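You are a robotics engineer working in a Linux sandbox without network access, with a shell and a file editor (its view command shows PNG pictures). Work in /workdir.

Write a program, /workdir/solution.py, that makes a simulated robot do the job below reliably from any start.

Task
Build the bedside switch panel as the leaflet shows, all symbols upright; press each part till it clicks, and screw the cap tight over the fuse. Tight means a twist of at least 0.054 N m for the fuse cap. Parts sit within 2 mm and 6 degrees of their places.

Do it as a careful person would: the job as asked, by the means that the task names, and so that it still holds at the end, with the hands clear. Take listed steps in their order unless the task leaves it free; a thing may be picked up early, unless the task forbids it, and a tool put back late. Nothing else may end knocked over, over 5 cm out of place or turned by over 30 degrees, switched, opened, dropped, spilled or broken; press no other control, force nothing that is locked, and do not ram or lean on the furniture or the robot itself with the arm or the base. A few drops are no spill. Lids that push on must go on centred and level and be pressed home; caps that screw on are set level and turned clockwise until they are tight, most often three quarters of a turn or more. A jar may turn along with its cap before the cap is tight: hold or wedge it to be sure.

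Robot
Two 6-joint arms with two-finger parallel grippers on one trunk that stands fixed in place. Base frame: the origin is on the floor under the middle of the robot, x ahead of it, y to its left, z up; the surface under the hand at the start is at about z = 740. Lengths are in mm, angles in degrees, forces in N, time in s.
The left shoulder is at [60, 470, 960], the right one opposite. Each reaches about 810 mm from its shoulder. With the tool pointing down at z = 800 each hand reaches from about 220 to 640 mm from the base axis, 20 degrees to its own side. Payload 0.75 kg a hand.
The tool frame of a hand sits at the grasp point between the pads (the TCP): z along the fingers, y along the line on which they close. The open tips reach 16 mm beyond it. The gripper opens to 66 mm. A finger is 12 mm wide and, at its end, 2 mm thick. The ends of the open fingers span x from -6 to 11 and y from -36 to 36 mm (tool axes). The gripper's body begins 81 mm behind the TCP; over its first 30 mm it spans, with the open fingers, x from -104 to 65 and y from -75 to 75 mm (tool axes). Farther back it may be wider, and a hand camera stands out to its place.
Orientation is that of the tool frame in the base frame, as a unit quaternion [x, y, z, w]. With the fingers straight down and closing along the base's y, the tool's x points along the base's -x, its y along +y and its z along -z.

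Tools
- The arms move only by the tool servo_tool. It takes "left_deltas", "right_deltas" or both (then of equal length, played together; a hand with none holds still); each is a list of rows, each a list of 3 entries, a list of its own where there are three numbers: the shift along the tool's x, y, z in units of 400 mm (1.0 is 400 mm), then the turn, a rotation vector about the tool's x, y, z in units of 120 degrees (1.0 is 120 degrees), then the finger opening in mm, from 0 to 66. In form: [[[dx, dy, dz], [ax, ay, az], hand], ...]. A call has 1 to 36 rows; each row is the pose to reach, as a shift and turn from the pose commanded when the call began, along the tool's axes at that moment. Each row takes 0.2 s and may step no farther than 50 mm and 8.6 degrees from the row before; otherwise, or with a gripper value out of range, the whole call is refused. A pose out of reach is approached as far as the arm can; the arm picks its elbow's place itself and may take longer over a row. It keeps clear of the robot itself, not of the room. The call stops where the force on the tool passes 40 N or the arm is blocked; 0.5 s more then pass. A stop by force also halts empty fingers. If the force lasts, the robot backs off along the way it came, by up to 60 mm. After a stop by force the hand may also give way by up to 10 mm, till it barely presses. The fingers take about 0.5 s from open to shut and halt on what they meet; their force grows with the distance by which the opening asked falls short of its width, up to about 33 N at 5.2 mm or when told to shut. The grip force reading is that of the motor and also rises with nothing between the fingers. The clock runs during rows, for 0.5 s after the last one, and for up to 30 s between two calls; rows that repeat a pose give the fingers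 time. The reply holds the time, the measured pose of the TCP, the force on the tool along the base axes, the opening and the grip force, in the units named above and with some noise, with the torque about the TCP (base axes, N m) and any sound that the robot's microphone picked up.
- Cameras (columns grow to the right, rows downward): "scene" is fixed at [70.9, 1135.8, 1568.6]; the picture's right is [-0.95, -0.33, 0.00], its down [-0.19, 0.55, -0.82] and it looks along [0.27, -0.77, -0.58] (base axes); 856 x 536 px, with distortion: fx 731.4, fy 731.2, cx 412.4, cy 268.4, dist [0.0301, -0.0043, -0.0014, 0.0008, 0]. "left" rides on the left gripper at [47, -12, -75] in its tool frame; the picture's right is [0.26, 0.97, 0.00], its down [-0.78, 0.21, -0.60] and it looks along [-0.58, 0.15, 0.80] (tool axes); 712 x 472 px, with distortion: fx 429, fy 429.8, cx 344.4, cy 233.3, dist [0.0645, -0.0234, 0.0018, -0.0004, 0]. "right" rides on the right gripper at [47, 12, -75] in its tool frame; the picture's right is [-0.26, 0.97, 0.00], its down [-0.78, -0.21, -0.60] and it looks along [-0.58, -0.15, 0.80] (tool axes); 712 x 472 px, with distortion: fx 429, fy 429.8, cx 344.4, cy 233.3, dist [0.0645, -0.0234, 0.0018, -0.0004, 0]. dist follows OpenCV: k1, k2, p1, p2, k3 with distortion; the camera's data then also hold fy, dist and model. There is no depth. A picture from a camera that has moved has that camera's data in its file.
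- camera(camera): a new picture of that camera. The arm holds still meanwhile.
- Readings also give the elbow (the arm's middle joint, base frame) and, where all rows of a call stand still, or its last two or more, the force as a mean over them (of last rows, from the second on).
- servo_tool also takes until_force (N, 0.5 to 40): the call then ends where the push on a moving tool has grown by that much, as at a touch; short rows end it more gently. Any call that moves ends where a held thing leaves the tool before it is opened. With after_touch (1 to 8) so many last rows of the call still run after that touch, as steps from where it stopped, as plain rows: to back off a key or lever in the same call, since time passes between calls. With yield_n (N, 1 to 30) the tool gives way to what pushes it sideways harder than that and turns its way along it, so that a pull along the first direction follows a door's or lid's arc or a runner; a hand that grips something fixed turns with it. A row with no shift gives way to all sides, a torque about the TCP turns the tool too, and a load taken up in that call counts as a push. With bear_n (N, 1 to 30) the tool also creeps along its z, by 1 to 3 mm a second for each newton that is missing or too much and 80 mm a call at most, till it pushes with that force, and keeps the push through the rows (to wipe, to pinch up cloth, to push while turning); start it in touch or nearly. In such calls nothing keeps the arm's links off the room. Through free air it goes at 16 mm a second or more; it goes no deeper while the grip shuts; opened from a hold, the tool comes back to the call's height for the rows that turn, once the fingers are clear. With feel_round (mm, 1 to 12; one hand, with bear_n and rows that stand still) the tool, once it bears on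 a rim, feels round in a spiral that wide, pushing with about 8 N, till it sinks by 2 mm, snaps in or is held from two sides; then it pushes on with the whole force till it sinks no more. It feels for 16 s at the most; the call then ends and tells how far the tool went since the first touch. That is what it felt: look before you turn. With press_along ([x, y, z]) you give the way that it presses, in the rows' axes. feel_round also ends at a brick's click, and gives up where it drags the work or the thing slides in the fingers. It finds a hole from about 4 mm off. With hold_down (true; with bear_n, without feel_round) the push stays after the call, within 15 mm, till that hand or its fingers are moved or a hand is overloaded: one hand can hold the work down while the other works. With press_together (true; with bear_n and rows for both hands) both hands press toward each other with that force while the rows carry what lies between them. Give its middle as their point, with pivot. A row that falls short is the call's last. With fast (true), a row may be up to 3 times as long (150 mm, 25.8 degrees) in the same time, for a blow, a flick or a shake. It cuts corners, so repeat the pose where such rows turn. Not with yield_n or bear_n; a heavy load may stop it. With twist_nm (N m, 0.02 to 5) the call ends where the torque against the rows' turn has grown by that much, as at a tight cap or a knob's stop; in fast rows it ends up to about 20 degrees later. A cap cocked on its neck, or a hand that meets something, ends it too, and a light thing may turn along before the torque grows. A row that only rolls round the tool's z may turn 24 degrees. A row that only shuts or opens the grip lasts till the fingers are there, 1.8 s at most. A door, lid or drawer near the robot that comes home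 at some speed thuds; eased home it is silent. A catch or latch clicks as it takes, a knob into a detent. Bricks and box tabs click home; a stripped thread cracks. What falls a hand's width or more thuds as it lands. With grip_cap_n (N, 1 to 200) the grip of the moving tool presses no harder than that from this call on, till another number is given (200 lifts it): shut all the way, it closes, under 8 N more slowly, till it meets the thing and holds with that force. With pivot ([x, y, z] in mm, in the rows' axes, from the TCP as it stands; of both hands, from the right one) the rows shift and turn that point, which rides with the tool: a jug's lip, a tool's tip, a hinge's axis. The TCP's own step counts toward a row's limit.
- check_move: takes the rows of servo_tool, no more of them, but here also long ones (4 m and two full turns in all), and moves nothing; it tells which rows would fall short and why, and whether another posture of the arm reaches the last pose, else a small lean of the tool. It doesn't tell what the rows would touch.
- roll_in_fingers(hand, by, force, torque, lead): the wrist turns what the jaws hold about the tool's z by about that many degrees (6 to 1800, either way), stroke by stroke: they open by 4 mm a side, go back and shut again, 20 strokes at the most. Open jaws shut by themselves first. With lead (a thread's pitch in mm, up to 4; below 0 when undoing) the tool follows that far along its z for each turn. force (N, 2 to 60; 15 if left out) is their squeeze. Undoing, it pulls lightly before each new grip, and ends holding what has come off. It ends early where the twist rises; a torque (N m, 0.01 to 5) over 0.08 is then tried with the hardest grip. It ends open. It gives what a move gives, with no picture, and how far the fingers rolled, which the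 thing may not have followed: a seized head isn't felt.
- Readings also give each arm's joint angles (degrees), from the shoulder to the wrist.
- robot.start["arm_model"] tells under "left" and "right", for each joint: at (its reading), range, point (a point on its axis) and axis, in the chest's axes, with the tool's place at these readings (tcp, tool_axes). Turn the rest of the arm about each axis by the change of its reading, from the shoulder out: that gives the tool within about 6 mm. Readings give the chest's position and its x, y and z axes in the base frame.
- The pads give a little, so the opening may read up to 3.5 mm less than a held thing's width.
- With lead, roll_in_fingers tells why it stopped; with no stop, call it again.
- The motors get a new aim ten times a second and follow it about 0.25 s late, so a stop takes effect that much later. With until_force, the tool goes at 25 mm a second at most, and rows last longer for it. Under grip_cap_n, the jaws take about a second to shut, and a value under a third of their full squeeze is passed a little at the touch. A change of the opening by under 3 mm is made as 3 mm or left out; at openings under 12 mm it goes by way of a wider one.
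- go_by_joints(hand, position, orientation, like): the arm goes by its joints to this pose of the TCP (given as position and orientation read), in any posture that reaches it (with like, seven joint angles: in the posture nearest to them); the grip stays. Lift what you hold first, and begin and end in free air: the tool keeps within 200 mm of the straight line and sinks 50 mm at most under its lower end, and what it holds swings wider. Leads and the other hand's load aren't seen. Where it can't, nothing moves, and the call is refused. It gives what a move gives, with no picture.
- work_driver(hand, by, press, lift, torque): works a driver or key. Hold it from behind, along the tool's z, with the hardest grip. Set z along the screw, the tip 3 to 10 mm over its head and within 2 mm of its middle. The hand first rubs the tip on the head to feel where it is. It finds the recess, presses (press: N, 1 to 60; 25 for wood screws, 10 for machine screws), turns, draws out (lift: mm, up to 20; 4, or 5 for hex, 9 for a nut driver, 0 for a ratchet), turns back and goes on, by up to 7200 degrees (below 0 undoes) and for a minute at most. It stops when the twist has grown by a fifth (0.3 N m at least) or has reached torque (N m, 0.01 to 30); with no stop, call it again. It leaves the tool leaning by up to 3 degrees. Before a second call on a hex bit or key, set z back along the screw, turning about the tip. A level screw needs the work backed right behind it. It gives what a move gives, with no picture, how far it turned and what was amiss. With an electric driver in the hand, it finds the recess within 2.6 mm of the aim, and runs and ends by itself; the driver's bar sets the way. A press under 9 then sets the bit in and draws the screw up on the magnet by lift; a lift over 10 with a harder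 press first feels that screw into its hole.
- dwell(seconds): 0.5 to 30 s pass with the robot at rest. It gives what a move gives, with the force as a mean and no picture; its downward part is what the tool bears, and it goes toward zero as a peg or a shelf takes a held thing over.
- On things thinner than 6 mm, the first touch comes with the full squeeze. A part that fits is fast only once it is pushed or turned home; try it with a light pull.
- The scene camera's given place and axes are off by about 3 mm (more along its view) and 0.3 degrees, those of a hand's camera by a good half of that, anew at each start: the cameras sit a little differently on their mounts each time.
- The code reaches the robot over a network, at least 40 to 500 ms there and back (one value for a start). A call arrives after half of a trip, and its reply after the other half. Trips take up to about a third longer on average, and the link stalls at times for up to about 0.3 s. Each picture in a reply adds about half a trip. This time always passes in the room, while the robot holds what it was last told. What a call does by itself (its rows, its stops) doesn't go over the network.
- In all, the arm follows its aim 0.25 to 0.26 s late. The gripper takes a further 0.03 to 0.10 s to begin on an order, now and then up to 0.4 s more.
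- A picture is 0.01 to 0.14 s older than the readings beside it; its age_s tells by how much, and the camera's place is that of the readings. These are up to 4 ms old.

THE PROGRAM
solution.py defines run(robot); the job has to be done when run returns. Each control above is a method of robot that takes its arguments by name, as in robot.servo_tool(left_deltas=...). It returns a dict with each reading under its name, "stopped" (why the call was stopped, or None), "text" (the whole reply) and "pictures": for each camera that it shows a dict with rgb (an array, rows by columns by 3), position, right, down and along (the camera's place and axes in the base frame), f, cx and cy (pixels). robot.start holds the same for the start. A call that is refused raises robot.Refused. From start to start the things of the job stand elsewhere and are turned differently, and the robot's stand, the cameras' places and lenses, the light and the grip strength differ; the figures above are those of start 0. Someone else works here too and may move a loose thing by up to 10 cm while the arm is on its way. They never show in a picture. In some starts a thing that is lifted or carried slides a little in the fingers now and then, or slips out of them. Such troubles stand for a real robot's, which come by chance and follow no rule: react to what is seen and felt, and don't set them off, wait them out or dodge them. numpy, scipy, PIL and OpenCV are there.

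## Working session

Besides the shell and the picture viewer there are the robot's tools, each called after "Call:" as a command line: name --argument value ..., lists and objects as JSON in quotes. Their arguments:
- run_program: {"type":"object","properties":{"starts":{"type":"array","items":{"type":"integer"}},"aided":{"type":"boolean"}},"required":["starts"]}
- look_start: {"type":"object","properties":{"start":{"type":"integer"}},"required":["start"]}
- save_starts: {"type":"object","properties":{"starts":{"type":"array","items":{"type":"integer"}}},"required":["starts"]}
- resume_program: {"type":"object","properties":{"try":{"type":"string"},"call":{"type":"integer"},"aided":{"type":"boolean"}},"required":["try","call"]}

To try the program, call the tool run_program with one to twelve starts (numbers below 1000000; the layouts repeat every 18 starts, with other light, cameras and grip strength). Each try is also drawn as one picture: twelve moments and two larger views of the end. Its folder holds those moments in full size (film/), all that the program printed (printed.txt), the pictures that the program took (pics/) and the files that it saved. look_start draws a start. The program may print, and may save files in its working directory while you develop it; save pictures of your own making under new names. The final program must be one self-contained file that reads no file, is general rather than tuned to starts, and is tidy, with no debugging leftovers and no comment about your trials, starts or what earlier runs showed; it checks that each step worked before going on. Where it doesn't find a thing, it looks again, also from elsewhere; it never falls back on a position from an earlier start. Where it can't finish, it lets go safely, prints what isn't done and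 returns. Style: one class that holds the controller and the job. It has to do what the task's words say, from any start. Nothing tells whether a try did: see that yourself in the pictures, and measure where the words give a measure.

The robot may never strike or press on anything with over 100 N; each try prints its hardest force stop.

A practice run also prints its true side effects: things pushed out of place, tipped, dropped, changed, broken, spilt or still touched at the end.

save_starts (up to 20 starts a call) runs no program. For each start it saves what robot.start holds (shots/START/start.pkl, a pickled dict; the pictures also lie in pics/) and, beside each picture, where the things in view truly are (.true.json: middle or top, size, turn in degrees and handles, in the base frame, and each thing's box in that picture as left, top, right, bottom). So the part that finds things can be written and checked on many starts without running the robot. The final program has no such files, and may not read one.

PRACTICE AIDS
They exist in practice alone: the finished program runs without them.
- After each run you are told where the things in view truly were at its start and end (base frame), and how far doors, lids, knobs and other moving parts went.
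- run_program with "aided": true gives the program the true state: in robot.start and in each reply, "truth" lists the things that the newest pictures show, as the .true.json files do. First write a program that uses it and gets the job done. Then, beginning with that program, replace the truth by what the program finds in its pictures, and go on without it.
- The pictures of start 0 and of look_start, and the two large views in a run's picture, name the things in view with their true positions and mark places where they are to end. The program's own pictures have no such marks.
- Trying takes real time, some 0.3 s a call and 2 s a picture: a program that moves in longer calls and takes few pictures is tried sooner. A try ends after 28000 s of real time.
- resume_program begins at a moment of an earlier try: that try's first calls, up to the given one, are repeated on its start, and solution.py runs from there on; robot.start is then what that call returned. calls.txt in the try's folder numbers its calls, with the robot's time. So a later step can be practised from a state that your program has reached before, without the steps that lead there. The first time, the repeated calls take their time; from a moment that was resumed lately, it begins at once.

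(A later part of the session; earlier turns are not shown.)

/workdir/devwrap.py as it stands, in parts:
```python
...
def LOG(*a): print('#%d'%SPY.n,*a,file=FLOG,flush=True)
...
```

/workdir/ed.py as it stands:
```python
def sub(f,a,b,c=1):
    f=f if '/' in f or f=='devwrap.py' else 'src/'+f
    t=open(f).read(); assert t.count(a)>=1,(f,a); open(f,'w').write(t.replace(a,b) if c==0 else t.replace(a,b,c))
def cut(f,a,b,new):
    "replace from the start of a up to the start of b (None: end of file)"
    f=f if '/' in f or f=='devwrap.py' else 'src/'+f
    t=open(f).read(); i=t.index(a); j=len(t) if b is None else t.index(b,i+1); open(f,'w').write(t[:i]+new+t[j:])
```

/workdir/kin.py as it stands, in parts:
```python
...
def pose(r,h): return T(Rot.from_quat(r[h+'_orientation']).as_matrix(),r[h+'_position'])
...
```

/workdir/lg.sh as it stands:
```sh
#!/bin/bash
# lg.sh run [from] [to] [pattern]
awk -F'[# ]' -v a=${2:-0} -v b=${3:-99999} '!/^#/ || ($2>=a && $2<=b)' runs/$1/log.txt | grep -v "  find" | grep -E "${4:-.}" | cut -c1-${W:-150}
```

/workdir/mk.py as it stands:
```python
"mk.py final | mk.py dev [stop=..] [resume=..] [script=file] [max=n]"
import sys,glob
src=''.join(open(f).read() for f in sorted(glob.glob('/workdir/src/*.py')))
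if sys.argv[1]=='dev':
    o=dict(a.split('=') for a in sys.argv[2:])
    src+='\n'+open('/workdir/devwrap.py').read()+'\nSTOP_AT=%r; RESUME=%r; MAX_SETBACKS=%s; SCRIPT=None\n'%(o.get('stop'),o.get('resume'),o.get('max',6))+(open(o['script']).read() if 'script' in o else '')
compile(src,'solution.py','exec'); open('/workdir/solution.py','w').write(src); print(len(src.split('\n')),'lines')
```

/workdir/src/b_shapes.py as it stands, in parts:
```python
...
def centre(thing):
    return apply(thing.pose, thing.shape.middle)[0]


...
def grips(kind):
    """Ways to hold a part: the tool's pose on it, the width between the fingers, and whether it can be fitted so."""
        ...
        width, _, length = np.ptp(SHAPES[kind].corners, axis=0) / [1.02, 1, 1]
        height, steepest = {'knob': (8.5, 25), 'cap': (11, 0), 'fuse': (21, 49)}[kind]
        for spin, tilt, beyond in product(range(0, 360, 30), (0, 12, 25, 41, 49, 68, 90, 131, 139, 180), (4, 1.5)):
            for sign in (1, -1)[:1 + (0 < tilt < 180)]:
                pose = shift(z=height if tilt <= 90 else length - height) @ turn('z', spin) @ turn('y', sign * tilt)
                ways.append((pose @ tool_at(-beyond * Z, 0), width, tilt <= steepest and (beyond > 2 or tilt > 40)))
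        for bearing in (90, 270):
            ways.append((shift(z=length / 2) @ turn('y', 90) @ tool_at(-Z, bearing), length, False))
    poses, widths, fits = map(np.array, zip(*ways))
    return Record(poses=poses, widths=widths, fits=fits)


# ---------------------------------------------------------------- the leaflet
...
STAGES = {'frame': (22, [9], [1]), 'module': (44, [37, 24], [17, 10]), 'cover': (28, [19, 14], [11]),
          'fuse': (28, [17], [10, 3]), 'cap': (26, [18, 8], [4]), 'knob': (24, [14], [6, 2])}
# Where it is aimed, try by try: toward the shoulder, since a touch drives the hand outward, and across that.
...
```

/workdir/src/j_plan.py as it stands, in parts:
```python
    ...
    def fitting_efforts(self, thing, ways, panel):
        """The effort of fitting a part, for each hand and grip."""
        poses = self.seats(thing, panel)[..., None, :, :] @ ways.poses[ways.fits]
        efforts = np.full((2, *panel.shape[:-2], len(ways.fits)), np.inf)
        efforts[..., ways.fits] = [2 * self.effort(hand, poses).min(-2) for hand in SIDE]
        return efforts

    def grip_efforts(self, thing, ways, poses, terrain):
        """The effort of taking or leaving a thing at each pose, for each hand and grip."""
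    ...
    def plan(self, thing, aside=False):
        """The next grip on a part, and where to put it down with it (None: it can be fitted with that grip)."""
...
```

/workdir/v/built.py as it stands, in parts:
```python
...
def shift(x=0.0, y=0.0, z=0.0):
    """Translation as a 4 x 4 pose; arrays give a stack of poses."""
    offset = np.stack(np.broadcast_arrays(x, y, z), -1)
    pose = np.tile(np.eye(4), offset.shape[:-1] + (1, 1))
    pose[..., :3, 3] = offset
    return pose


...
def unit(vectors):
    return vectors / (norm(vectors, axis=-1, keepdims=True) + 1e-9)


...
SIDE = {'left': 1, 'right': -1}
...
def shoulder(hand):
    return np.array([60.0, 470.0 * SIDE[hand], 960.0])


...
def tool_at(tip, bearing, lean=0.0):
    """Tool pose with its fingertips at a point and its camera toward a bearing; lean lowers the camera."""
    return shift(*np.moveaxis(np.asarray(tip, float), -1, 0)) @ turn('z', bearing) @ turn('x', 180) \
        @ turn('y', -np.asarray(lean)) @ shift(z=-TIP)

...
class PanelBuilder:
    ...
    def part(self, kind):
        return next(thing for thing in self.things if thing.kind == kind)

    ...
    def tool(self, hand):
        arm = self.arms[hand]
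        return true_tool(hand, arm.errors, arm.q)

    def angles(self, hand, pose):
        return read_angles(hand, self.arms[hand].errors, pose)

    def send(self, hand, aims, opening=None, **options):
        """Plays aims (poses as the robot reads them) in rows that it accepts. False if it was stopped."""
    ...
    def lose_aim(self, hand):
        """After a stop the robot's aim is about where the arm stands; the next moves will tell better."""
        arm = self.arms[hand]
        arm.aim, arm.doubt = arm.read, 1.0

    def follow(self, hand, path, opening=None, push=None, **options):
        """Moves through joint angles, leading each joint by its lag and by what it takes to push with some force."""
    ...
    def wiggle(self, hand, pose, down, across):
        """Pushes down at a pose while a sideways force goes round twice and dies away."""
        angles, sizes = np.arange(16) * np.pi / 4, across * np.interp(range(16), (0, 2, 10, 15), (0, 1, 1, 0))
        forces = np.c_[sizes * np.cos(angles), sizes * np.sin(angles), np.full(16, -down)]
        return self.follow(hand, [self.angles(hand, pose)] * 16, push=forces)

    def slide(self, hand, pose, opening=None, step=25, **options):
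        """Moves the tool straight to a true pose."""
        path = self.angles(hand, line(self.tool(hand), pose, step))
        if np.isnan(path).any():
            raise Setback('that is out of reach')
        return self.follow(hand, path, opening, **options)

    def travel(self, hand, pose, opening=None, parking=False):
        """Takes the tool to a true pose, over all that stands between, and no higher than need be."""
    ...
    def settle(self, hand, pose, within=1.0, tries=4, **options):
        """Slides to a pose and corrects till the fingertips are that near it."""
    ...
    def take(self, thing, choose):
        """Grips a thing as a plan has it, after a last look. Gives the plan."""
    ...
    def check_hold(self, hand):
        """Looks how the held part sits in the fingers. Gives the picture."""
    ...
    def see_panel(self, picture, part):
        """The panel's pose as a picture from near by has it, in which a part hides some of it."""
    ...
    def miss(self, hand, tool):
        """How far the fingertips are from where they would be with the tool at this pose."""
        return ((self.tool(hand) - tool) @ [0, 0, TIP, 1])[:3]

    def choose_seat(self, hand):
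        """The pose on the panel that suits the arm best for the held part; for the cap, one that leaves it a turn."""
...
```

```bash
cd /workdir; for a in "045_start0 748 762" "045_start3 766 815" "045_start8 775 788" "046_start4 867 899" "046_start7 896 911"; do echo $a; W=125 ./lg.sh $a | grep -E "wiggle|hold|aim|slide push 0" | awk '/slide/{l=$0; next} {if(l&&/wiggle/)print l; l=""; print}'; done
```

```text
045_start0 748 762
#750   hold knob w 22.2 0.63/66 [0.0 -0.4 -0.1 -2.1 2.6 0.9] | true knob d=[-4.1 -0.9 0.0] y-120 t1 z830.0
#750   aim 0.79/229 panel moved [-0.3 0.4 0.7 0.1 0.0 0.1]
045_start3 766 815
#768   hold knob w 22.1 0.38/79 [5.8 -1.3 0.6 -5.0 -8.0 2.0] | true knob d=[0.2 -6.2 5.5] y146 t35 z817.0
#768   aim 0.83/471 panel moved [0.1 0.0 2.7 -0.1 0.1 0.4]
#772     slide push 0.0 miss [3.8 2.7 7.8] F [-2.8 -3.7 11.8] w 22.1
#773     wiggle 4 miss [4.7 2.6 7.2] F [-1.3 -3.6 15.7]
#774     wiggle 4 miss [6.3 2.8 6.2] F [1.4 2.0 14.4]
#776   hold knob w 22.1 0.72/72 [-2.6 -0.1 -1.6 -0.6 2.4 0.8] | true knob d=[7.0 -4.8 4.0] y146 t13 z824.0
#776   aim 0.81/599 panel moved [-0.2 -0.1 2.9 -0.4 0.3 -0.1]
#779     slide push 0.0 miss [0.7 1.4 7.2] F [-5.0 -6.8 9.1] w 22.1
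#780     wiggle 4 miss [2.1 3.0 6.4] F [1.3 3.9 16.8]
#781     wiggle 4 miss [3.1 1.8 0.5] F [2.9 5.9 11.5]
#782     slide push 0.0 miss [2.9 1.6 4.5] F [6.8 8.7 0.1] w 22.1
#783     wiggle 4 miss [2.7 1.5 4.3] F [4.6 7.0 11.2]
#784     wiggle 4 miss [2.6 1.6 4.1] F [1.3 1.9 13.6]
#786   hold knob w 22.1 0.76/61 [-0.2 -0.3 0.7 -1.8 0.3 3.5] | true knob d=[6.8 -3.9 3.9] y145 t11 z831.0
#786   aim 0.80/659 panel moved [1.3 -0.9 2.9 -0.5 0.3 -0.4]
#789     slide push 0.0 miss [0.7 1.7 7.0] F [-0.6 1.6 13.2] w 22.1
#790     wiggle 4 miss [0.7 1.7 7.0] F [-4.1 -5.2 16.0]
#791     wiggle 4 miss [1.0 2.2 6.9] F [-4.4 -5.7 15.1]
#793   hold knob w 22.1 0.81/70 [0.2 -0.2 -0.6 -0.5 0.1 -0.6] | true knob d=[6.9 -4.8 3.4] y140 t11 z828.0
#793   aim 0.82/546 panel moved [0.3 0.2 2.8 -0.2 0.1 0.1]
#798     slide push 0.0 miss [1.9 1.0 3.9] F [-2.8 -5.2 5.7] w 22.1
#799     wiggle 4 miss [1.9 1.0 3.7] F [-4.9 -7.5 11.3]
#800     wiggle 4 miss [1.7 1.0 3.5] F [-3.3 -6.0 8.3]
#802   hold knob w 22.1 0.89/68 [-0.5 -0.5 0.9 -1.7 -0.1 1.5] | true knob d=[6.9 -4.8 4.2] y142 t9 z831.0
#802   aim 0.80/556 panel moved [1.1 -0.9 2.6 -0.3 0.1 -0.5]
#806     slide push 0.0 miss [1.1 1.5 7.0] F [-0.8 1.7 16.3] w 22.1
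#807     wiggle 4 miss [-0.1 1.9 -2.4] F [-1.9 -3.5 9.7]
045_start8 775 788
#777   hold knob w 22.1 0.82/63 [0.3 0.8 0.1 0.2 -1.9 -0.6] | true knob d=[5.9 4.5 -0.8] y150 t0 z832.0
#777   aim 0.84/253 panel moved [0.3 0.8 -0.4 0.2 -0.1 -0.1]
046_start4 867 899
#869   hold knob w 21.8 0.72/63 [1.0 -0.3 0.1 0.4 -2.3 -1.6] | true knob d=[-4.8 2.9 -0.8] y-167 t0 z832.0
#869   aim 0.74/207 panel moved [0.5 0.6 -0.4 0.0 0.0 -0.4]
#873     slide push 0.0 miss [1.2 1.0 4.6] F [0.5 0.6 14.3] w 21.8
#874     wiggle 4 miss [1.3 1.3 4.6] F [-0.1 1.5 17.4]
#875     wiggle 4 miss [1.3 1.3 4.5] F [0.7 0.7 18.6]
#877   hold knob w 21.8 0.70/63 [0.1 0.2 0.3 0.3 -0.4 -1.1] | true knob d=[-4.5 3.0 -0.7] y-166 t2 z831.0
#877   aim 0.75/202 panel moved [0.2 0.1 -0.6 0.1 -0.1 0.0]
#881     slide push 0.0 miss [0.6 -0.3 5.1] F [-1.7 -2.6 10.5] w 21.8
#882     wiggle 4 miss [1.2 0.6 5.1] F [1.2 1.0 17.1]
#883     wiggle 4 miss [1.4 0.8 5.1] F [-1.9 -3.5 15.1]
#885   hold knob w 21.8 0.77/63 [0.1 0.2 -0.6 -0.1 -0.1 -0.2] | true knob d=[-5.0 3.4 -0.1] y-166 t2 z832.0
#885   aim 0.75/204 panel moved [-0.3 0.1 -0.6 0.1 -0.0 0.0]
#889     slide push 0.0 miss [0.6 0.5 4.3] F [0.1 -0.2 14.1] w 21.8
#890     wiggle 4 miss [0.9 1.0 4.3] F [-3.7 -5.1 14.6]
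#891     wiggle 4 miss [0.9 1.0 4.2] F [0.2 0.4 18.1]
#893   hold knob w 21.8 0.69/63 [-0.0 -0.1 0.2 0.5 -0.5 0.0] | true knob d=[-4.7 3.0 -0.1] y-165 t2 z830.0
#893   aim 0.72/197 panel moved [0.3 -0.2 -0.8 0.1 -0.0 0.1]
046_start7 896 911
#898   hold knob w 22.3 0.75/74 [1.1 1.0 0.5 -0.7 -1.7 -2.0] | true knob d=[14.8 1.0 -0.1] y-167 t0 z832.0
#898   aim 0.78/317 panel moved [0.1 0.8 1.1 -0.1 -0.0 0.1]
```

```bash
cd /workdir; cat > p1.py <<'E'
from ed import *
sub('b_shapes.py',"""    poses, widths, fits = map(np.array, zip(*ways))
    return Record(poses=poses, widths=widths, fits=fits)
""","""    poses, widths, fits = map(np.array, zip(*ways))
    hidden = (poses[:, 2, 0] + 0.4).clip(0) * 3 * (kind == 'fuse')  # it shows best to a camera that is leant down
    return Record(poses=poses, widths=widths, fits=fits, hidden=hidden)
""")
sub('j_plan.py',"""for hand in SIDE]
        return efforts

    def grip_efforts""","""for hand in SIDE]
        return efforts + ways.hidden

    def grip_efforts""")
sub('b_shapes.py',"'fuse': (28, [17], [10, 3])","'fuse': (24, [17], [11, 8.5, 6, 3])")
E
python3 p1.py; python3 - <<'E'
from off import *
print(tool_at([0,0,0],180,25).round(2)); g=grips('fuse'); print(sorted(set(g.hidden[g.fits].round(2))))
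E
cat > s1.py <<'E'
def trials(J,t,h,plan):
    a=J.arms[h]; seat=J.choose_seat(h); hover,stages,depths=STAGES[t.kind]; top=depths[0]
    def B(tool):
        J.wiggle(h,shift(z=J.miss(h,tool)[2]-0.5)@tool,2,4)
    def C(tool):
        lev=J.miss(h,tool)[2]-1.2; k=np.arange(30); r=np.interp(k,(0,4,22,29),(0.3,1.2,2.0,0.3)); an=k*np.pi/5
        J.follow(h,J.angles(h,shift(r*np.cos(an),r*np.sin(an),lev)@tool),push=0)
    def D(tool):
        J.send(h,[a.aim]*3,bear_n=5,feel_round=3,press_along=(-J.tool(h)[2,:3]).tolist()); J.lose_aim(h); LOG('   ',J.reply['text'].replace('\n',' | ')[:260])
    def A(tool): J.wiggle(h,tool,6,4)
    J.travel(h,shift(z=hover)@J.panel.pose@seat@a.grip)
    for name,off in plan:
        pic=J.check_hold(h); tool=J.see_panel(pic,t)@seat@a.grip; inward=unit((shoulder(h)-centre(t))*[1,1,0])
        aim=shift(*(off[0]*inward+off[1]*np.cross(Z,inward)))@tool
        J.settle(h,shift(z=stages[-1])@aim,0.5,4,step=4); res='direct'
        for d in depths[:3]:
            g=shift(z=d)@aim; J.slide(h,g,step=1.5,push=0)
            if J.miss(h,g)[2]>2.7:
                if res!='direct': res='FAIL'; break
                f=a.force[2]; locals()[name](g); m=J.miss(h,g); res='found'; LOG('    after',name,m,a.force)
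        LOG('RESULT',name,off,res,J.miss(h,tool))
        J.slide(h,shift(z=hover-J.miss(h,aim)[2])@J.tool(h),step=6)
def SCRIPT(J):
    t=J.part('fuse'); plan=J.take(t,lambda:J.plan(t))
    offs=[(0.7,0),(2.2,0),(0.7,1.5),(-0.8,0),(0.7,-1.5)]
    trials(J,t,plan.hand,[(n,o) for n in 'CBD' for o in offs])
E
python3 mk.py dev resume=046_start7/ck_642.pkl script=s1.py
```

```text
[[-0.91  0.    0.42 -6.76]
 [ 0.    1.    0.   -0.  ]
 [-0.42  0.   -0.91 14.5 ]
 [ 0.    0.    0.    1.  ]]
[np.float64(0.0), np.float64(0.58), np.float64(1.2), np.float64(1.82), np.float64(2.47), np.float64(3.17), np.float64(3.46)]
1915 lines
```

Call:
resume_program --try "046_start7" --call 642 --aided true

```text
start 7: the program ran to its end; ended at 1232 s after 145 calls; force stops 1, the hardest at 43 N; side effects: sp link is still touched; picture: runs/051_start7/film.png
truly, at the start (base frame, mm): switch panel base middle [600.0, -77.0, 766.0], turned -88.0 degrees; fuse middle [418.0, -411.0, 756.0], turned -72.0 degrees; grid frame middle [566.0, 184.0, 745.0], turned 130.0 degrees; light switch middle [317.0, 103.0, 751.0], turned 95.0 degrees; light switch middle [348.0, -322.0, 751.0], turned -111.0 degrees; lamp switch middle [390.0, 104.0, 751.0], turned 98.0 degrees; cooling switch middle [332.0, 31.0, 751.0], turned 0.0 degrees; fan regulator middle [329.0, -209.0, 761.0], turned 126.0 degrees; socket module middle [323.0, -36.0, 755.0], turned -92.0 degrees; charger module middle [437.0, -164.0, 751.0], turned 83.0 degrees; privacy switch middle [407.0, -24.0, 751.0], turned 106.0 degrees; housekeeping switch middle [421.0, -98.0, 751.0], turned 121.0 degrees; fuse holder middle [389.0, 181.0, 751.0], turned -41.0 degrees; fuse cap middle [558.0, -222.0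, 748.0], turned -115.0 degrees; cover plate middle [606.0, -339.0, 745.0], turned -117.0 degrees; regulator knob middle [542.0, -332.0, 757.0], turned -112.0 degrees
truly, at the end (base frame, mm): switch panel base middle [370.0, -47.0, 766.0], turned -84.0 degrees; fuse middle [342.0, -108.0, 838.0], turned -69.0 degrees; grid frame middle [370.0, -47.0, 793.0], turned -84.0 degrees; light switch middle [401.0, -10.0, 795.0], turned -84.0 degrees; light switch middle [399.0, 12.0, 795.0], turned -85.0 degrees; lamp switch middle [403.0, -32.0, 795.0], turned -84.0 degrees; cooling switch middle [406.0, -55.0, 795.0], turned -84.0 degrees; fan regulator middle [409.0, -88.0, 798.0], turned -84.0 degrees; socket module middle [330.0, -6.0, 793.0], turned -84.0 degrees; charger module middle [334.0, -40.0, 793.0], turned -84.0 degrees; privacy switch middle [336.0, -62.0, 795.0], turned -84.0 degrees; housekeeping switch middle [339.0, -84.0, 795.0], turned -84.0 degrees; fuse holder middle [341.0, -107.0, 795.0], turned -84.0 degrees; fuse cap middle [558.0, -222.0, 748.0], turned -115.0 degrees; cover plate middle [370.0, -47.0, 799.0], turned -84.0 degrees; regulator knob middle [460.0, -275.0, 747.0], turned -167.0 degrees
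```

```bash
cd /workdir; W=200 ./lg.sh 051_start7 0 9999 "plan|RESULT|hold|after|time|CRASH|Error" | cut -c1-140
```

```text
#642   plan fuse right lean 25 q [-3.0 31.0 108.0 27.0 58.0 -133.0] -> None 0.3s
#644   plan fuse right lean 25 q [-3.0 32.0 107.0 26.0 59.0 -134.0] -> None 0.1s
#652   hold fuse w 3.6 0.82/30 [0.1 1.0 -0.3 1.0 -0.7 -0.4] | true fuse d=[14.1 2.0 0.0] y-60 t0 z824.0
#659     after C [1.4 -0.4 5.7] [-4.8 -4.5 -0.2]
#660 RESULT C (0.7, 0) FAIL [1.9 0.1 13.3]
#662   hold fuse w 3.6 0.88/28 [0.1 -0.1 0.0 -1.0 -0.9 0.0] | true fuse d=[14.3 2.5 -0.3] y-61 t2 z824.0
#667 RESULT C (2.2, 0) direct [-0.9 0.3 8.2]
#669   hold fuse w 3.6 0.81/29 [0.1 0.2 -0.3 -0.3 -0.2 0.3] | true fuse d=[13.7 2.9 -0.5] y-61 t2 z823.0
#676     after C [1.5 1.3 7.1] [-4.5 -4.2 1.2]
#677 RESULT C (0.7, 1.5) FAIL [2.2 -0.3 13.3]
#679   hold fuse w 3.6 0.88/28 [0.3 -0.2 0.1 -0.2 -0.5 -0.2] | true fuse d=[13.4 3.1 -1.1] y-62 t2 z825.0
#685     after C [-0.5 0.1 4.5] [-4.3 -3.8 -0.1]
#686 RESULT C (-0.8, 0) FAIL [2.0 2.0 13.1]
#688   hold fuse w 3.6 0.92/30 [0.3 -0.2 -0.1 -0.4 -0.3 -0.1] | true fuse d=[14.4 3.1 -0.3] y-63 t2 z825.0
#695 RESULT C (0.7, -1.5) direct [-1.3 1.6 7.8]
#697   hold fuse w 3.8 0.91/32 [0.4 -0.1 -0.4 -0.3 -0.4 -0.1] | true fuse d=[13.5 2.7 -1.3] y-63 t2 z825.0
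#704     after B [-2.3 2.2 4.1] [-1.5 -1.0 3.4]
#705 RESULT B (0.7, 0) FAIL [-2.1 2.0 12.5]
#707   hold fuse w 3.8 0.89/32 [0.9 0.7 -0.2 0.9 -0.8 -0.7] | true fuse d=[13.6 3.4 -1.5] y-64 t2 z826.0
#712     after B [-1.6 1.3 3.3] [0.8 0.4 4.2]
#713 RESULT B (2.2, 0) FAIL [-1.5 0.3 11.7]
#715   hold fuse w 3.8 0.83/31 [-0.3 -0.1 -0.3 -0.5 -0.0 0.0] | true fuse d=[13.8 3.2 -1.0] y-63 t3 z826.0
#722     after B [-1.7 1.0 4.0] [-0.7 0.4 -0.6]
#723 RESULT B (0.7, 1.5) FAIL [-0.0 0.1 12.3]
#725   hold fuse w 3.8 0.90/31 [0.1 -0.0 -0.3 0.9 -0.1 -0.7] | true fuse d=[12.9 3.1 -1.8] y-64 t3 z826.0
#732     after B [-1.4 1.1 4.4] [-0.4 0.0 0.2]
#733 RESULT B (-0.8, 0) found [-0.8 2.2 4.1]
#735   hold fuse w 3.8 0.89/31 [0.0 -0.1 -0.2 -1.0 -0.3 0.1] | true fuse d=[13.5 3.7 -1.4] y-63 t3 z826.0
#739     after B [-0.5 1.7 3.5] [-4.4 -2.0 1.5]
#740 RESULT B (0.7, -1.5) found [-1.4 1.7 6.7]
#742   hold fuse w 3.8 0.85/31 [0.3 0.3 -0.1 0.6 -0.0 -0.6] | true fuse d=[12.8 4.0 -2.0] y-64 t3 z823.0
#748     time_s: 1176.6 | left_position: [314.7, 513.2, 994.7] | left_orientation: [-0.019, 0.999, -0.01, -0.03] | left_contact_force: [0.0,
#748     after D [2.1 -1.9 0.7] [5.5 7.9 7.1]
#749 RESULT D (0.7, 0) FAIL [1.6 -2.8 11.7]
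#751   hold fuse w 3.8 0.84/30 [1.2 -0.3 0.2 -0.9 -2.2 -0.0] | true fuse d=[13.3 4.5 -1.6] y-64 t2 z828.0
#758     time_s: 1202.7 | left_position: [314.7, 513.2, 994.7] | left_orientation: [-0.019, 0.999, -0.01, -0.03] | left_contact_force: [-0.2
#758     after D [1.1 -0.3 -6.1] [-3.1 -1.4 0.4]
#759 RESULT D (2.2, 0) FAIL [-0.4 1.1 14.7]
#761   hold fuse w 3.8 0.71/31 [-0.7 0.1 0.5 0.5 1.6 -0.2] | true fuse d=[13.4 3.3 -2.0] y-68 t10 z834.0
#768 RESULT D (0.7, 1.5) direct [-0.9 0.3 7.1]
#770   hold fuse w 3.8 0.71/30 [-0.1 0.3 0.1 0.8 -0.7 -0.1] | true fuse d=[14.2 2.4 -2.2] y-68 t9 z825.0
#777 RESULT D (-0.8, 0) direct [0.4 0.7 7.2]
#779   hold fuse w 3.8 0.68/29 [-0.3 -0.6 0.3 -0.9 0.2 0.6] | true fuse d=[13.5 3.1 -1.9] y-68 t9 z827.0
#786 RESULT D (0.7, -1.5) direct [-0.6 0.2 3.5]
```

```bash
cd /workdir; W=200 ./lg.sh 051_start7 650 742 "RESULT|slide|after|aim" | sed 's/slide push 0.0 miss//; s/w 3..//; s/panel moved//; s/   */ /g' | cut -c1-70 | paste - - | column -t -s$'\t' | cut -c1-150
```

```text
bash: column: command not found
```

```bash
cd /workdir; W=200 ./lg.sh 051_start7 650 742 "RESULT|slide|after|aim" | sed 's/slide push 0.0 miss//; s/w 3..//; s/panel moved//; s/   */ /g; s/^#[0-9]*//; s/F \[\S* \S* /F/' | tr '\n' ' ' | sed 's/ aim/\naim/g' | cut -c1-330
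```

```text
aim 0.82/479 [-1.3 -0.2 1.1 -0.2 0.1 0.4]  [1.6 -2.1 -1.0] F1.8]   [0.5 -1.1 -0.7] F-0.9]   [0.1 -0.9 -0.8] F-3.7]   [-0.1 -0.8 -0.8] F-2.5]   [1.4 0.5 2.3] F4.7]   [1.5 0.6 4.8] F10.2]   after C [1.4 -0.4 5.7] [-4.8 -4.5 -0.2]  [2.3 0.6 7.3] F14.3]   RESULT C (0.7, 0) FAIL [1.9 0.1 13.3] 
aim 0.80/507 [0.2 0.1 1.1 -0.1 0.1 -0.0]  [0.3 0.4 0.4] F1.9]   [0.1 0.3 0.3] F2.1]   [-0.5 -0.3 2.4] F9.5]   [0.5 2.0 1.2] F2.7]   [0.5 2.0 2.2] F4.3]   RESULT C (2.2, 0) direct [-0.9 0.3 8.2] 
aim 0.82/486 [0.6 -0.6 1.0 -0.2 0.1 -0.1]  [0.2 0.3 -1.4] F1.5]   [0.2 0.6 0.9] F-3.1]   [0.2 0.1 0.8] F0.3]   [-0.1 0.7 1.1] F1.9]   [0.0 0.2 2.1] F5.5]   [0.2 0.4 4.6] F9.3]   after C [1.5 1.3 7.1] [-4.5 -4.2 1.2]  [1.5 1.2 7.3] F10.7]   RESULT C (0.7, 1.5) FAIL [2.2 -0.3 13.3] 
aim 0.81/511 [0.4 0.2 1.3 -0.1 0.0 -0.1]  [1.2 -0.2 -0.4] F2.2]   [0.0 0.4 1.0] F-3.0]   [0.2 -0.2 0.5] F1.2]   [-0.3 -0.7 1.9] F5.9]   [0.2 -0.2 4.4] F8.9]   after C [-0.5 0.1 4.5] [-4.3 -3.8 -0.1]  [1.5 1.3 7.1] F10.0]   RESULT C (-0.8, 0) FAIL [2.0 2.0 13.1] 
aim 0.81/510 [-0.4 -0.1 1.4 -0.1 0.1 0.1]  [1.2 0.3 -2.1] F2.4]   [-0.9 -1.4 -2.3] F-4.9]   [1.0 0.1 0.7] F-3.7]   [1.4 1.2 1.3] F-0.7]   [0.8 1.6 1.0] F3.0]   [0.5 0.8 -0.3] F1.6]   [0.3 1.2 1.8] F-0.8]   RESULT C (0.7, -1.5) direct [-1.3 1.6 7.8] 
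aim 0.82/502 [-0.2 -0.2 1.5 -0.2 0.1 0.0]  [0.5 0.2 -0.2] F2.3]   [-1.6 -0.4 -0.6] F-0.7]   [-0.3 0.4 -0.4] F-1.9]   [-0.2 0.3 -0.2] F-1.7]   [-0.1 -0.1 1.7] F3.8]   [0.4 0.6 4.1] F4.8]   after B [-2.3 2.2 4.1] [-1.5 -1.0 3.4]  [-1.7 2.5 6.5] F12.7]   RESULT B (0.7, 0) FAIL [-2.1 2.0 12.5] 
aim 0.83/497 [-0.1 0.6 2.6 -0.0 0.1 0.1]  [-0.6 -0.3 -0.0] F2.7]   [-0.1 -0.1 -0.4] F-0.5]   [0.6 0.0 0.8] F3.8]   [0.8 0.1 3.2] F8.2]   after B [-1.6 1.3 3.3] [0.8 0.4 4.2]  [-0.2 2.0 5.7] F9.3]   RESULT B (2.2, 0) FAIL [-1.5 0.3 11.7] 
aim 0.83/533 [-0.1 -0.5 1.5 -0.1 0.1 -0.1]  [0.0 -0.4 -0.8] F1.5]   [-1.0 0.4 0.6] F-2.0]   [-1.3 0.1 0.4] F0.7]   [-0.5 -0.6 -0.7] F1.3]   [-0.0 -0.3 1.4] F4.8]   [0.3 -0.1 3.8] F10.0]   after B [-1.7 1.0 4.0] [-0.7 0.4 -0.6]  [-0.8 1.5 6.3] F14.9]   RESULT B (0.7, 1.5) FAIL [-0.0 0.1 12.3] 
aim 0.84/521 [0.2 -0.2 1.1 -0.2 0.1 0.0]  [0.4 0.9 -0.1] F2.6]   [-0.3 0.3 -1.2] F-3.1]   [-0.2 0.2 -0.9] F-2.2]   [0.7 -0.3 0.6] F-4.0]   [0.4 0.3 1.4] F8.5]   [0.6 0.6 3.9] F9.3]   after B [-1.4 1.1 4.4] [-0.4 0.0 0.2]  [-1.3 1.6 -1.9] F2.3]   RESULT B (-0.8, 0) found [-0.8 2.2 4.1] 
aim 0.81/521 [0.1 0.0 1.2 -0.2 0.1 0.0]  [0.0 -0.1 0.1] F3.0]   [-0.2 -0.2 1.3] F8.9]   [0.4 0.3 3.7] F11.6]   after B [-0.5 1.7 3.5] [-4.4 -2.0 1.5]  [0.2 1.4 0.7] F2.9]   RESULT B (0.7, -1.5) found [-1.4 1.7 6.7] 
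aim 0.84/501 [-0.3 0.1 1.2 -0.2 0.1 -0.0] 
```

```bash
cd /workdir && ls && wc -l src/*.py && cat mk.py && cat devwrap.py
```

```text
C004.pkl
C005.pkl
__pycache__
aimv.py
an1.py
an10.py
an11.py
an12.py
an13.py
an14.py
an2.py
an3.py
an3b.py
an4.py
an5.py
an6.py
an7.py
an8.py
an9.py
cal10.pkl
crop.py
dev.py
devwrap.py
ed.py
exp.py
exp2.py
fit0.py
kin.py
lg.sh
log.txt
mk.py
mont.py
mount.pkl
off.py
p1.py
pics
q.pkl
runs
s1.py
shots
show.py
sm.py
snd.py
solution.py
src
src_bak_040
src_bak_045
start0
t.py
truth.py
v
vis0.py
  184 src/a_geometry.py
  245 src/b_shapes.py
  119 src/c_optics.py
   30 src/d_0init.py
  144 src/d_motion.py
   62 src/e_look.py
   58 src/f_fit.py
   58 src/g_calibrate.py
  192 src/h_search.py
   52 src/i_map.py
  106 src/j_plan.py
  228 src/k_handle.py
  289 src/l_job.py
 1767 total
"mk.py final | mk.py dev [stop=..] [resume=..] [script=file] [max=n]"
import sys,glob
src=''.join(open(f).read() for f in sorted(glob.glob('/workdir/src/*.py')))
if sys.argv[1]=='dev':
    o=dict(a.split('=') for a in sys.argv[2:])
    src+='\n'+open('/workdir/devwrap.py').read()+'\nSTOP_AT=%r; RESUME=%r; MAX_SETBACKS=%s; SCRIPT=None\n'%(o.get('stop'),o.get('resume'),o.get('max',6))+(open(o['script']).read() if 'script' in o else '')
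compile(src,'solution.py','exec'); open('/workdir/solution.py','w').write(src); print(len(src.split('\n')),'lines')
"development wrapper: logging, truth comparison, checkpoints"
import sys,os,pickle,time,copy,traceback
sys.path.insert(0,'/workdir')
np.set_printoptions(suppress=True,linewidth=220,formatter={'float':'{:.1f}'.format})
NAME={'switch panel base':'base','grid frame':'frame','cover plate':'cover','fuse block':'block','light switch':'light','lamp switch':'lamp','cooling switch':'cooling','privacy switch':'privacy','housekeeping switch':'housekeeping','charger module':'charger','socket module':'socket','fuse holder':'holder','fan regulator':'regulator','regulator knob':'knob','fuse cap':'cap','fuse':'fuse'}
class Stop(Exception): pass
class Spy:
    def __init__(s,robot): s.r=robot; s.start=robot.start; s.n=0; s.truth=None; s.wait=0; s.Refused=robot.Refused
    def __getattr__(s,name):
        def call(**k):
            s.n+=1; t=time.time(); r=getattr(s.r,name)(**k); s.wait+=time.time()-t
            if name=='camera': s.truth=r.get('truth'); s.shot=r['pictures'][k['camera']]
            if r.get('stopped'): LOG('   STOPPED',r['stopped'][:150])
            for l in r['text'].split('\n'):
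                if l.startswith('heard') or 'out of reach' in l: LOG('   ',l[:160])
            return r
        return call
FLOG=open('log.txt','w')
def LOG(*a): print('#%d'%SPY.n,*a,file=FLOG,flush=True)
def tp(p): return '%s y%.1f t%.1f'%(p[:3,3]-[0,0,740],heading(p) if abs(p[2,2])>.5 else np.degrees(np.arctan2(-p[1,2],-p[0,2])),np.degrees(np.arccos(np.clip(p[2,2],-1,1)))) if p is not None else None
def small(t): return Record(**{k:v for k,v in vars(t).items() if k!='shape'})
class Dev(PanelBuilder):
    def save(s,tag):
        if getattr(s,'saved',None)==SPY.n and tag!='end': return
        s.saved=SPY.n
        pickle.dump({k:v for k,v in vars(s).items() if k not in('robot',)},open('ck_%d.pkl'%SPY.n,'wb')); LOG('====',tag,'real %.0f sim %.0f'%(time.time()-T0,s.reply['time_s']))
    def snap(s,hand):
        p=super().snap(hand); p.n=SPY.n; sh=SPY.shot
        os.makedirs('d',exist_ok=True); cv2.imwrite('d/%04d.png'%SPY.n,sh['rgb'][...,::-1])
        pickle.dump(dict(hand=hand,shot={k:v for k,v in sh.items() if k!='rgb'},arms=copy.deepcopy({h:Record(**{k:(v if k!='held' else v and [t is v for t in s.things].index(True)) for k,v in vars(a).items()}) for h,a in s.arms.items()}),things=[small(t) for t in s.things],truth=SPY.truth),open('d/%04d.pkl'%SPY.n,'wb'))
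        return p
    def tr(s,t):
        if not SPY.truth or t.pose is None: return ''
        l=[x for x in SPY.truth if x['name'] in NAME]
        if not l: return ''
        x=min(l,key=lambda x:norm(x['centre']-centre(t))+10*(NAME[x['name']]!=t.kind)); return '| true %s d=%s y%d t%d z%s'%(NAME[x['name']],centre(t)-x['centre'],x['yaw'],x['tilt'],x['foot_top_z'][0])
    def fit_near(s,*a,**k):
        f=super().fit_near(*a,**k); s.fits=getattr(s,'fits',[])+[f]; return f
    def plan_drag(s):
        p=super().plan_drag(); LOG('  drag',p.hand,p.grip[:3,3],'->',tp(p.spot[-1])); return p
    def fit(s,*a,**k):
        s.lastfit=f=super().fit(*a,**k); return f
    def calibrate_by(s,pictures,things,rough=False):
        r=super().calibrate_by(pictures,things,rough); LOG('calibrate',len(r[0]),'share %.2f'%r[1],[tp(t.pose) for t in things]); return r
    def find(s,t,pictures,region,odd=False):
        r=super().find(t,pictures,region,odd); LOG('  find',t.kind,r,tp(t.pose)); return r
    def observe(s,t,pictures):
        b=t.pose; s.fits=[]; r=super().observe(t,pictures); s.lastfit=max(s.fits,key=lambda f:f.share) if s.fits else s.lastfit; LOG('  observe',t.kind,r,'%.2f/%d'%(s.lastfit.share,s.lastfit.count),tp(t.pose),'known' if t.known else '','moved %.1f %.1f'%apart(b,t.pose) if t.pose is not None else '',s.tr(t)); return r
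    def plan(s,t,aside=False):
        t0=time.time(); p=super().plan(t,aside); LOG('  plan',t.kind,p.hand,'lean %.0f'%np.degrees(np.arccos(np.clip(-(t.pose@p.grip)[2,2],-1,1))),'q',s.angles(p.hand,t.pose@p.grip).round(),'->',tp(p.spot),'%.1fs'%(time.time()-t0)); return p
    def choose_berth(s):
        b=super().choose_berth(); LOG('berth',tp(b)); return b
    def check_hold(s,hand):
        a=s.arms[hand]; g=a.grip; p=super().check_hold(hand); LOG('  hold',a.held.kind,'w',a.width,'%.2f/%d'%(s.lastfit.share,s.lastfit.count),to_vector(inv(g)@a.grip),s.tr(a.held)); return p
    def see_panel(s,picture,part):
        b=s.panel.pose
        try: return super().see_panel(picture,part)
        finally: LOG('  aim','%.2f/%d'%(s.lastfit.share,s.lastfit.count),'panel moved',to_vector(inv(b)@s.lastfit.pose))
    def wiggle(s,hand,pose,down,across):
        r=super().wiggle(hand,pose,down,across); LOG('    wiggle',across,'miss',s.miss(hand,pose),'F',s.arms[hand].force); return r
    def press_on(s,hand,point,*a):
        r=super().press_on(hand,point,*a); LOG('   press_on',point,'gap %.1f'%r,s.snaps,s.pops); return r
    def turn_cap(s,hand,*a):
        s.save('turn cap'); s.tw=[]; r=super().turn_cap(hand,*a); LOG('   turned',r,' '.join('%d'%round(100*x) for x in s.tw)); s.tw=None; return r
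    def take_cap_anew(s,hand,way):
        w=s.arms[hand].width; tw,s.tw=getattr(s,'tw',None),None; r=super().take_cap_anew(hand,way); s.tw=tw
        LOG('   regrip w %.1f -> %.1f q6 %.0f'%(w,s.arms[hand].width,s.arms[hand].q[5]),s.tr(s.part('cap'))); return r
    def follow(s,hand,*a,**k):
        r=super().follow(hand,*a,**k)
        if getattr(s,'tw',None) is not None: s.tw.append(s.arms[hand].twist)
        return r
    def insert(s,t,hand):
        s.save('insert '+t.kind); return super().insert(t,hand)
    def retire(s):
        if all(t.fitted for t in s.parts):
            s.views('right',centre(s.panel),260,[(0,-10)]); LOG('FINAL',verdict(SPY.truth))
        super().retire()
    def slide(s,hand,pose,*a,**k):
        r=super().slide(hand,pose,*a,**k); arm=s.arms[hand]
        if k.get('step',25)<=4: LOG('    slide push',norm(k.get('push',0)),'miss',((s.tool(hand)-pose)@[0,0,TIP,1])[:3],'F',arm.force,'w',arm.width)
        return r
    def attempt(s,what,step,*a,**k):
        s.save(what)
        if what==STOP_AT: raise Stop()
        return super().attempt(what,step,*a,**k)
    def take(s,t,choose):
        s.save('take '+t.kind); return super().take(t,choose)
    def report(s,what,setback):
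        LOG('!! SETBACK',traceback.format_exc().split('\n')[-2]); s.nset=getattr(s,'nset',0)+1; print(what,setback)
        if isinstance(setback,ValueError): LOG(traceback.format_exc()[-900:])
        if s.nset>MAX_SETBACKS: raise Stop()
def verdict(truth):
    if not truth: return ''
    b=[x for x in truth if x['name']=='switch panel base']
    if not b: return 'no base'
    P=shift(*b[0]['centre'][:2],TABLE)@turn('z',b[0]['yaw']); out=[]
    for k,seat in LEAFLET:
        c=apply(P@seat,SHAPES[k].middle)[0]; l=[x for x in truth if NAME.get(x['name'])==k]
        if not l: out.append(k+' unseen'); continue
        x=min(l,key=lambda x:norm(x['centre']-c)); d=x['centre']-c; dy=wrap(x['yaw']-b[0]['yaw'])
        if norm(d[:2])>2.5 or abs(d[2])>1.3 or x['tilt']>3 or (k not in ROUND+('cover',) and abs(dy)>4): out.append('%s %s %d'%(k,d,dy))
    return out
def refresh(J):
    seats={id(t):s for t,(k,s) in zip(J.parts,LEAFLET)}
    for t in J.things[1:]: t.shape=SHAPES[t.kind]; t.seat=seats.get(id(t))
def run(robot):
    global SPY,T0
    SPY=Spy(robot); T0=time.time()
    if RESUME:
        J=Dev.__new__(Dev); vars(J).update(pickle.load(open('/workdir/runs/'+RESUME,'rb'))); J.robot=SPY; SPY.n=int(RESUME.split('_')[-1][:-4]); J.brim=getattr(J,'brim',250); [vars(a).setdefault('barred',[]) for a in J.arms.values()]; J.pops=getattr(J,'pops',0); J.snaps=getattr(J,'snaps',sum(p.fitted and p.kind not in('fuse','cap') for p in J.parts)); J.blocked=getattr(J,'blocked',None); J.setbacks=J.nset=0; refresh(J); J.carve([])
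    else: J=Dev(SPY)
    try:
        if SCRIPT: SCRIPT(J)
        else: J.run()
    except Stop: print('stopped')
    except Exception: LOG('CRASH',traceback.format_exc()[-1500:]); print('CRASH')
    finally:
        import resource; J.save('end'); LOG('cpu %.0f rss %d'%(time.process_time(),resource.getrusage(0).ru_maxrss/1000)); J.save('end')
```

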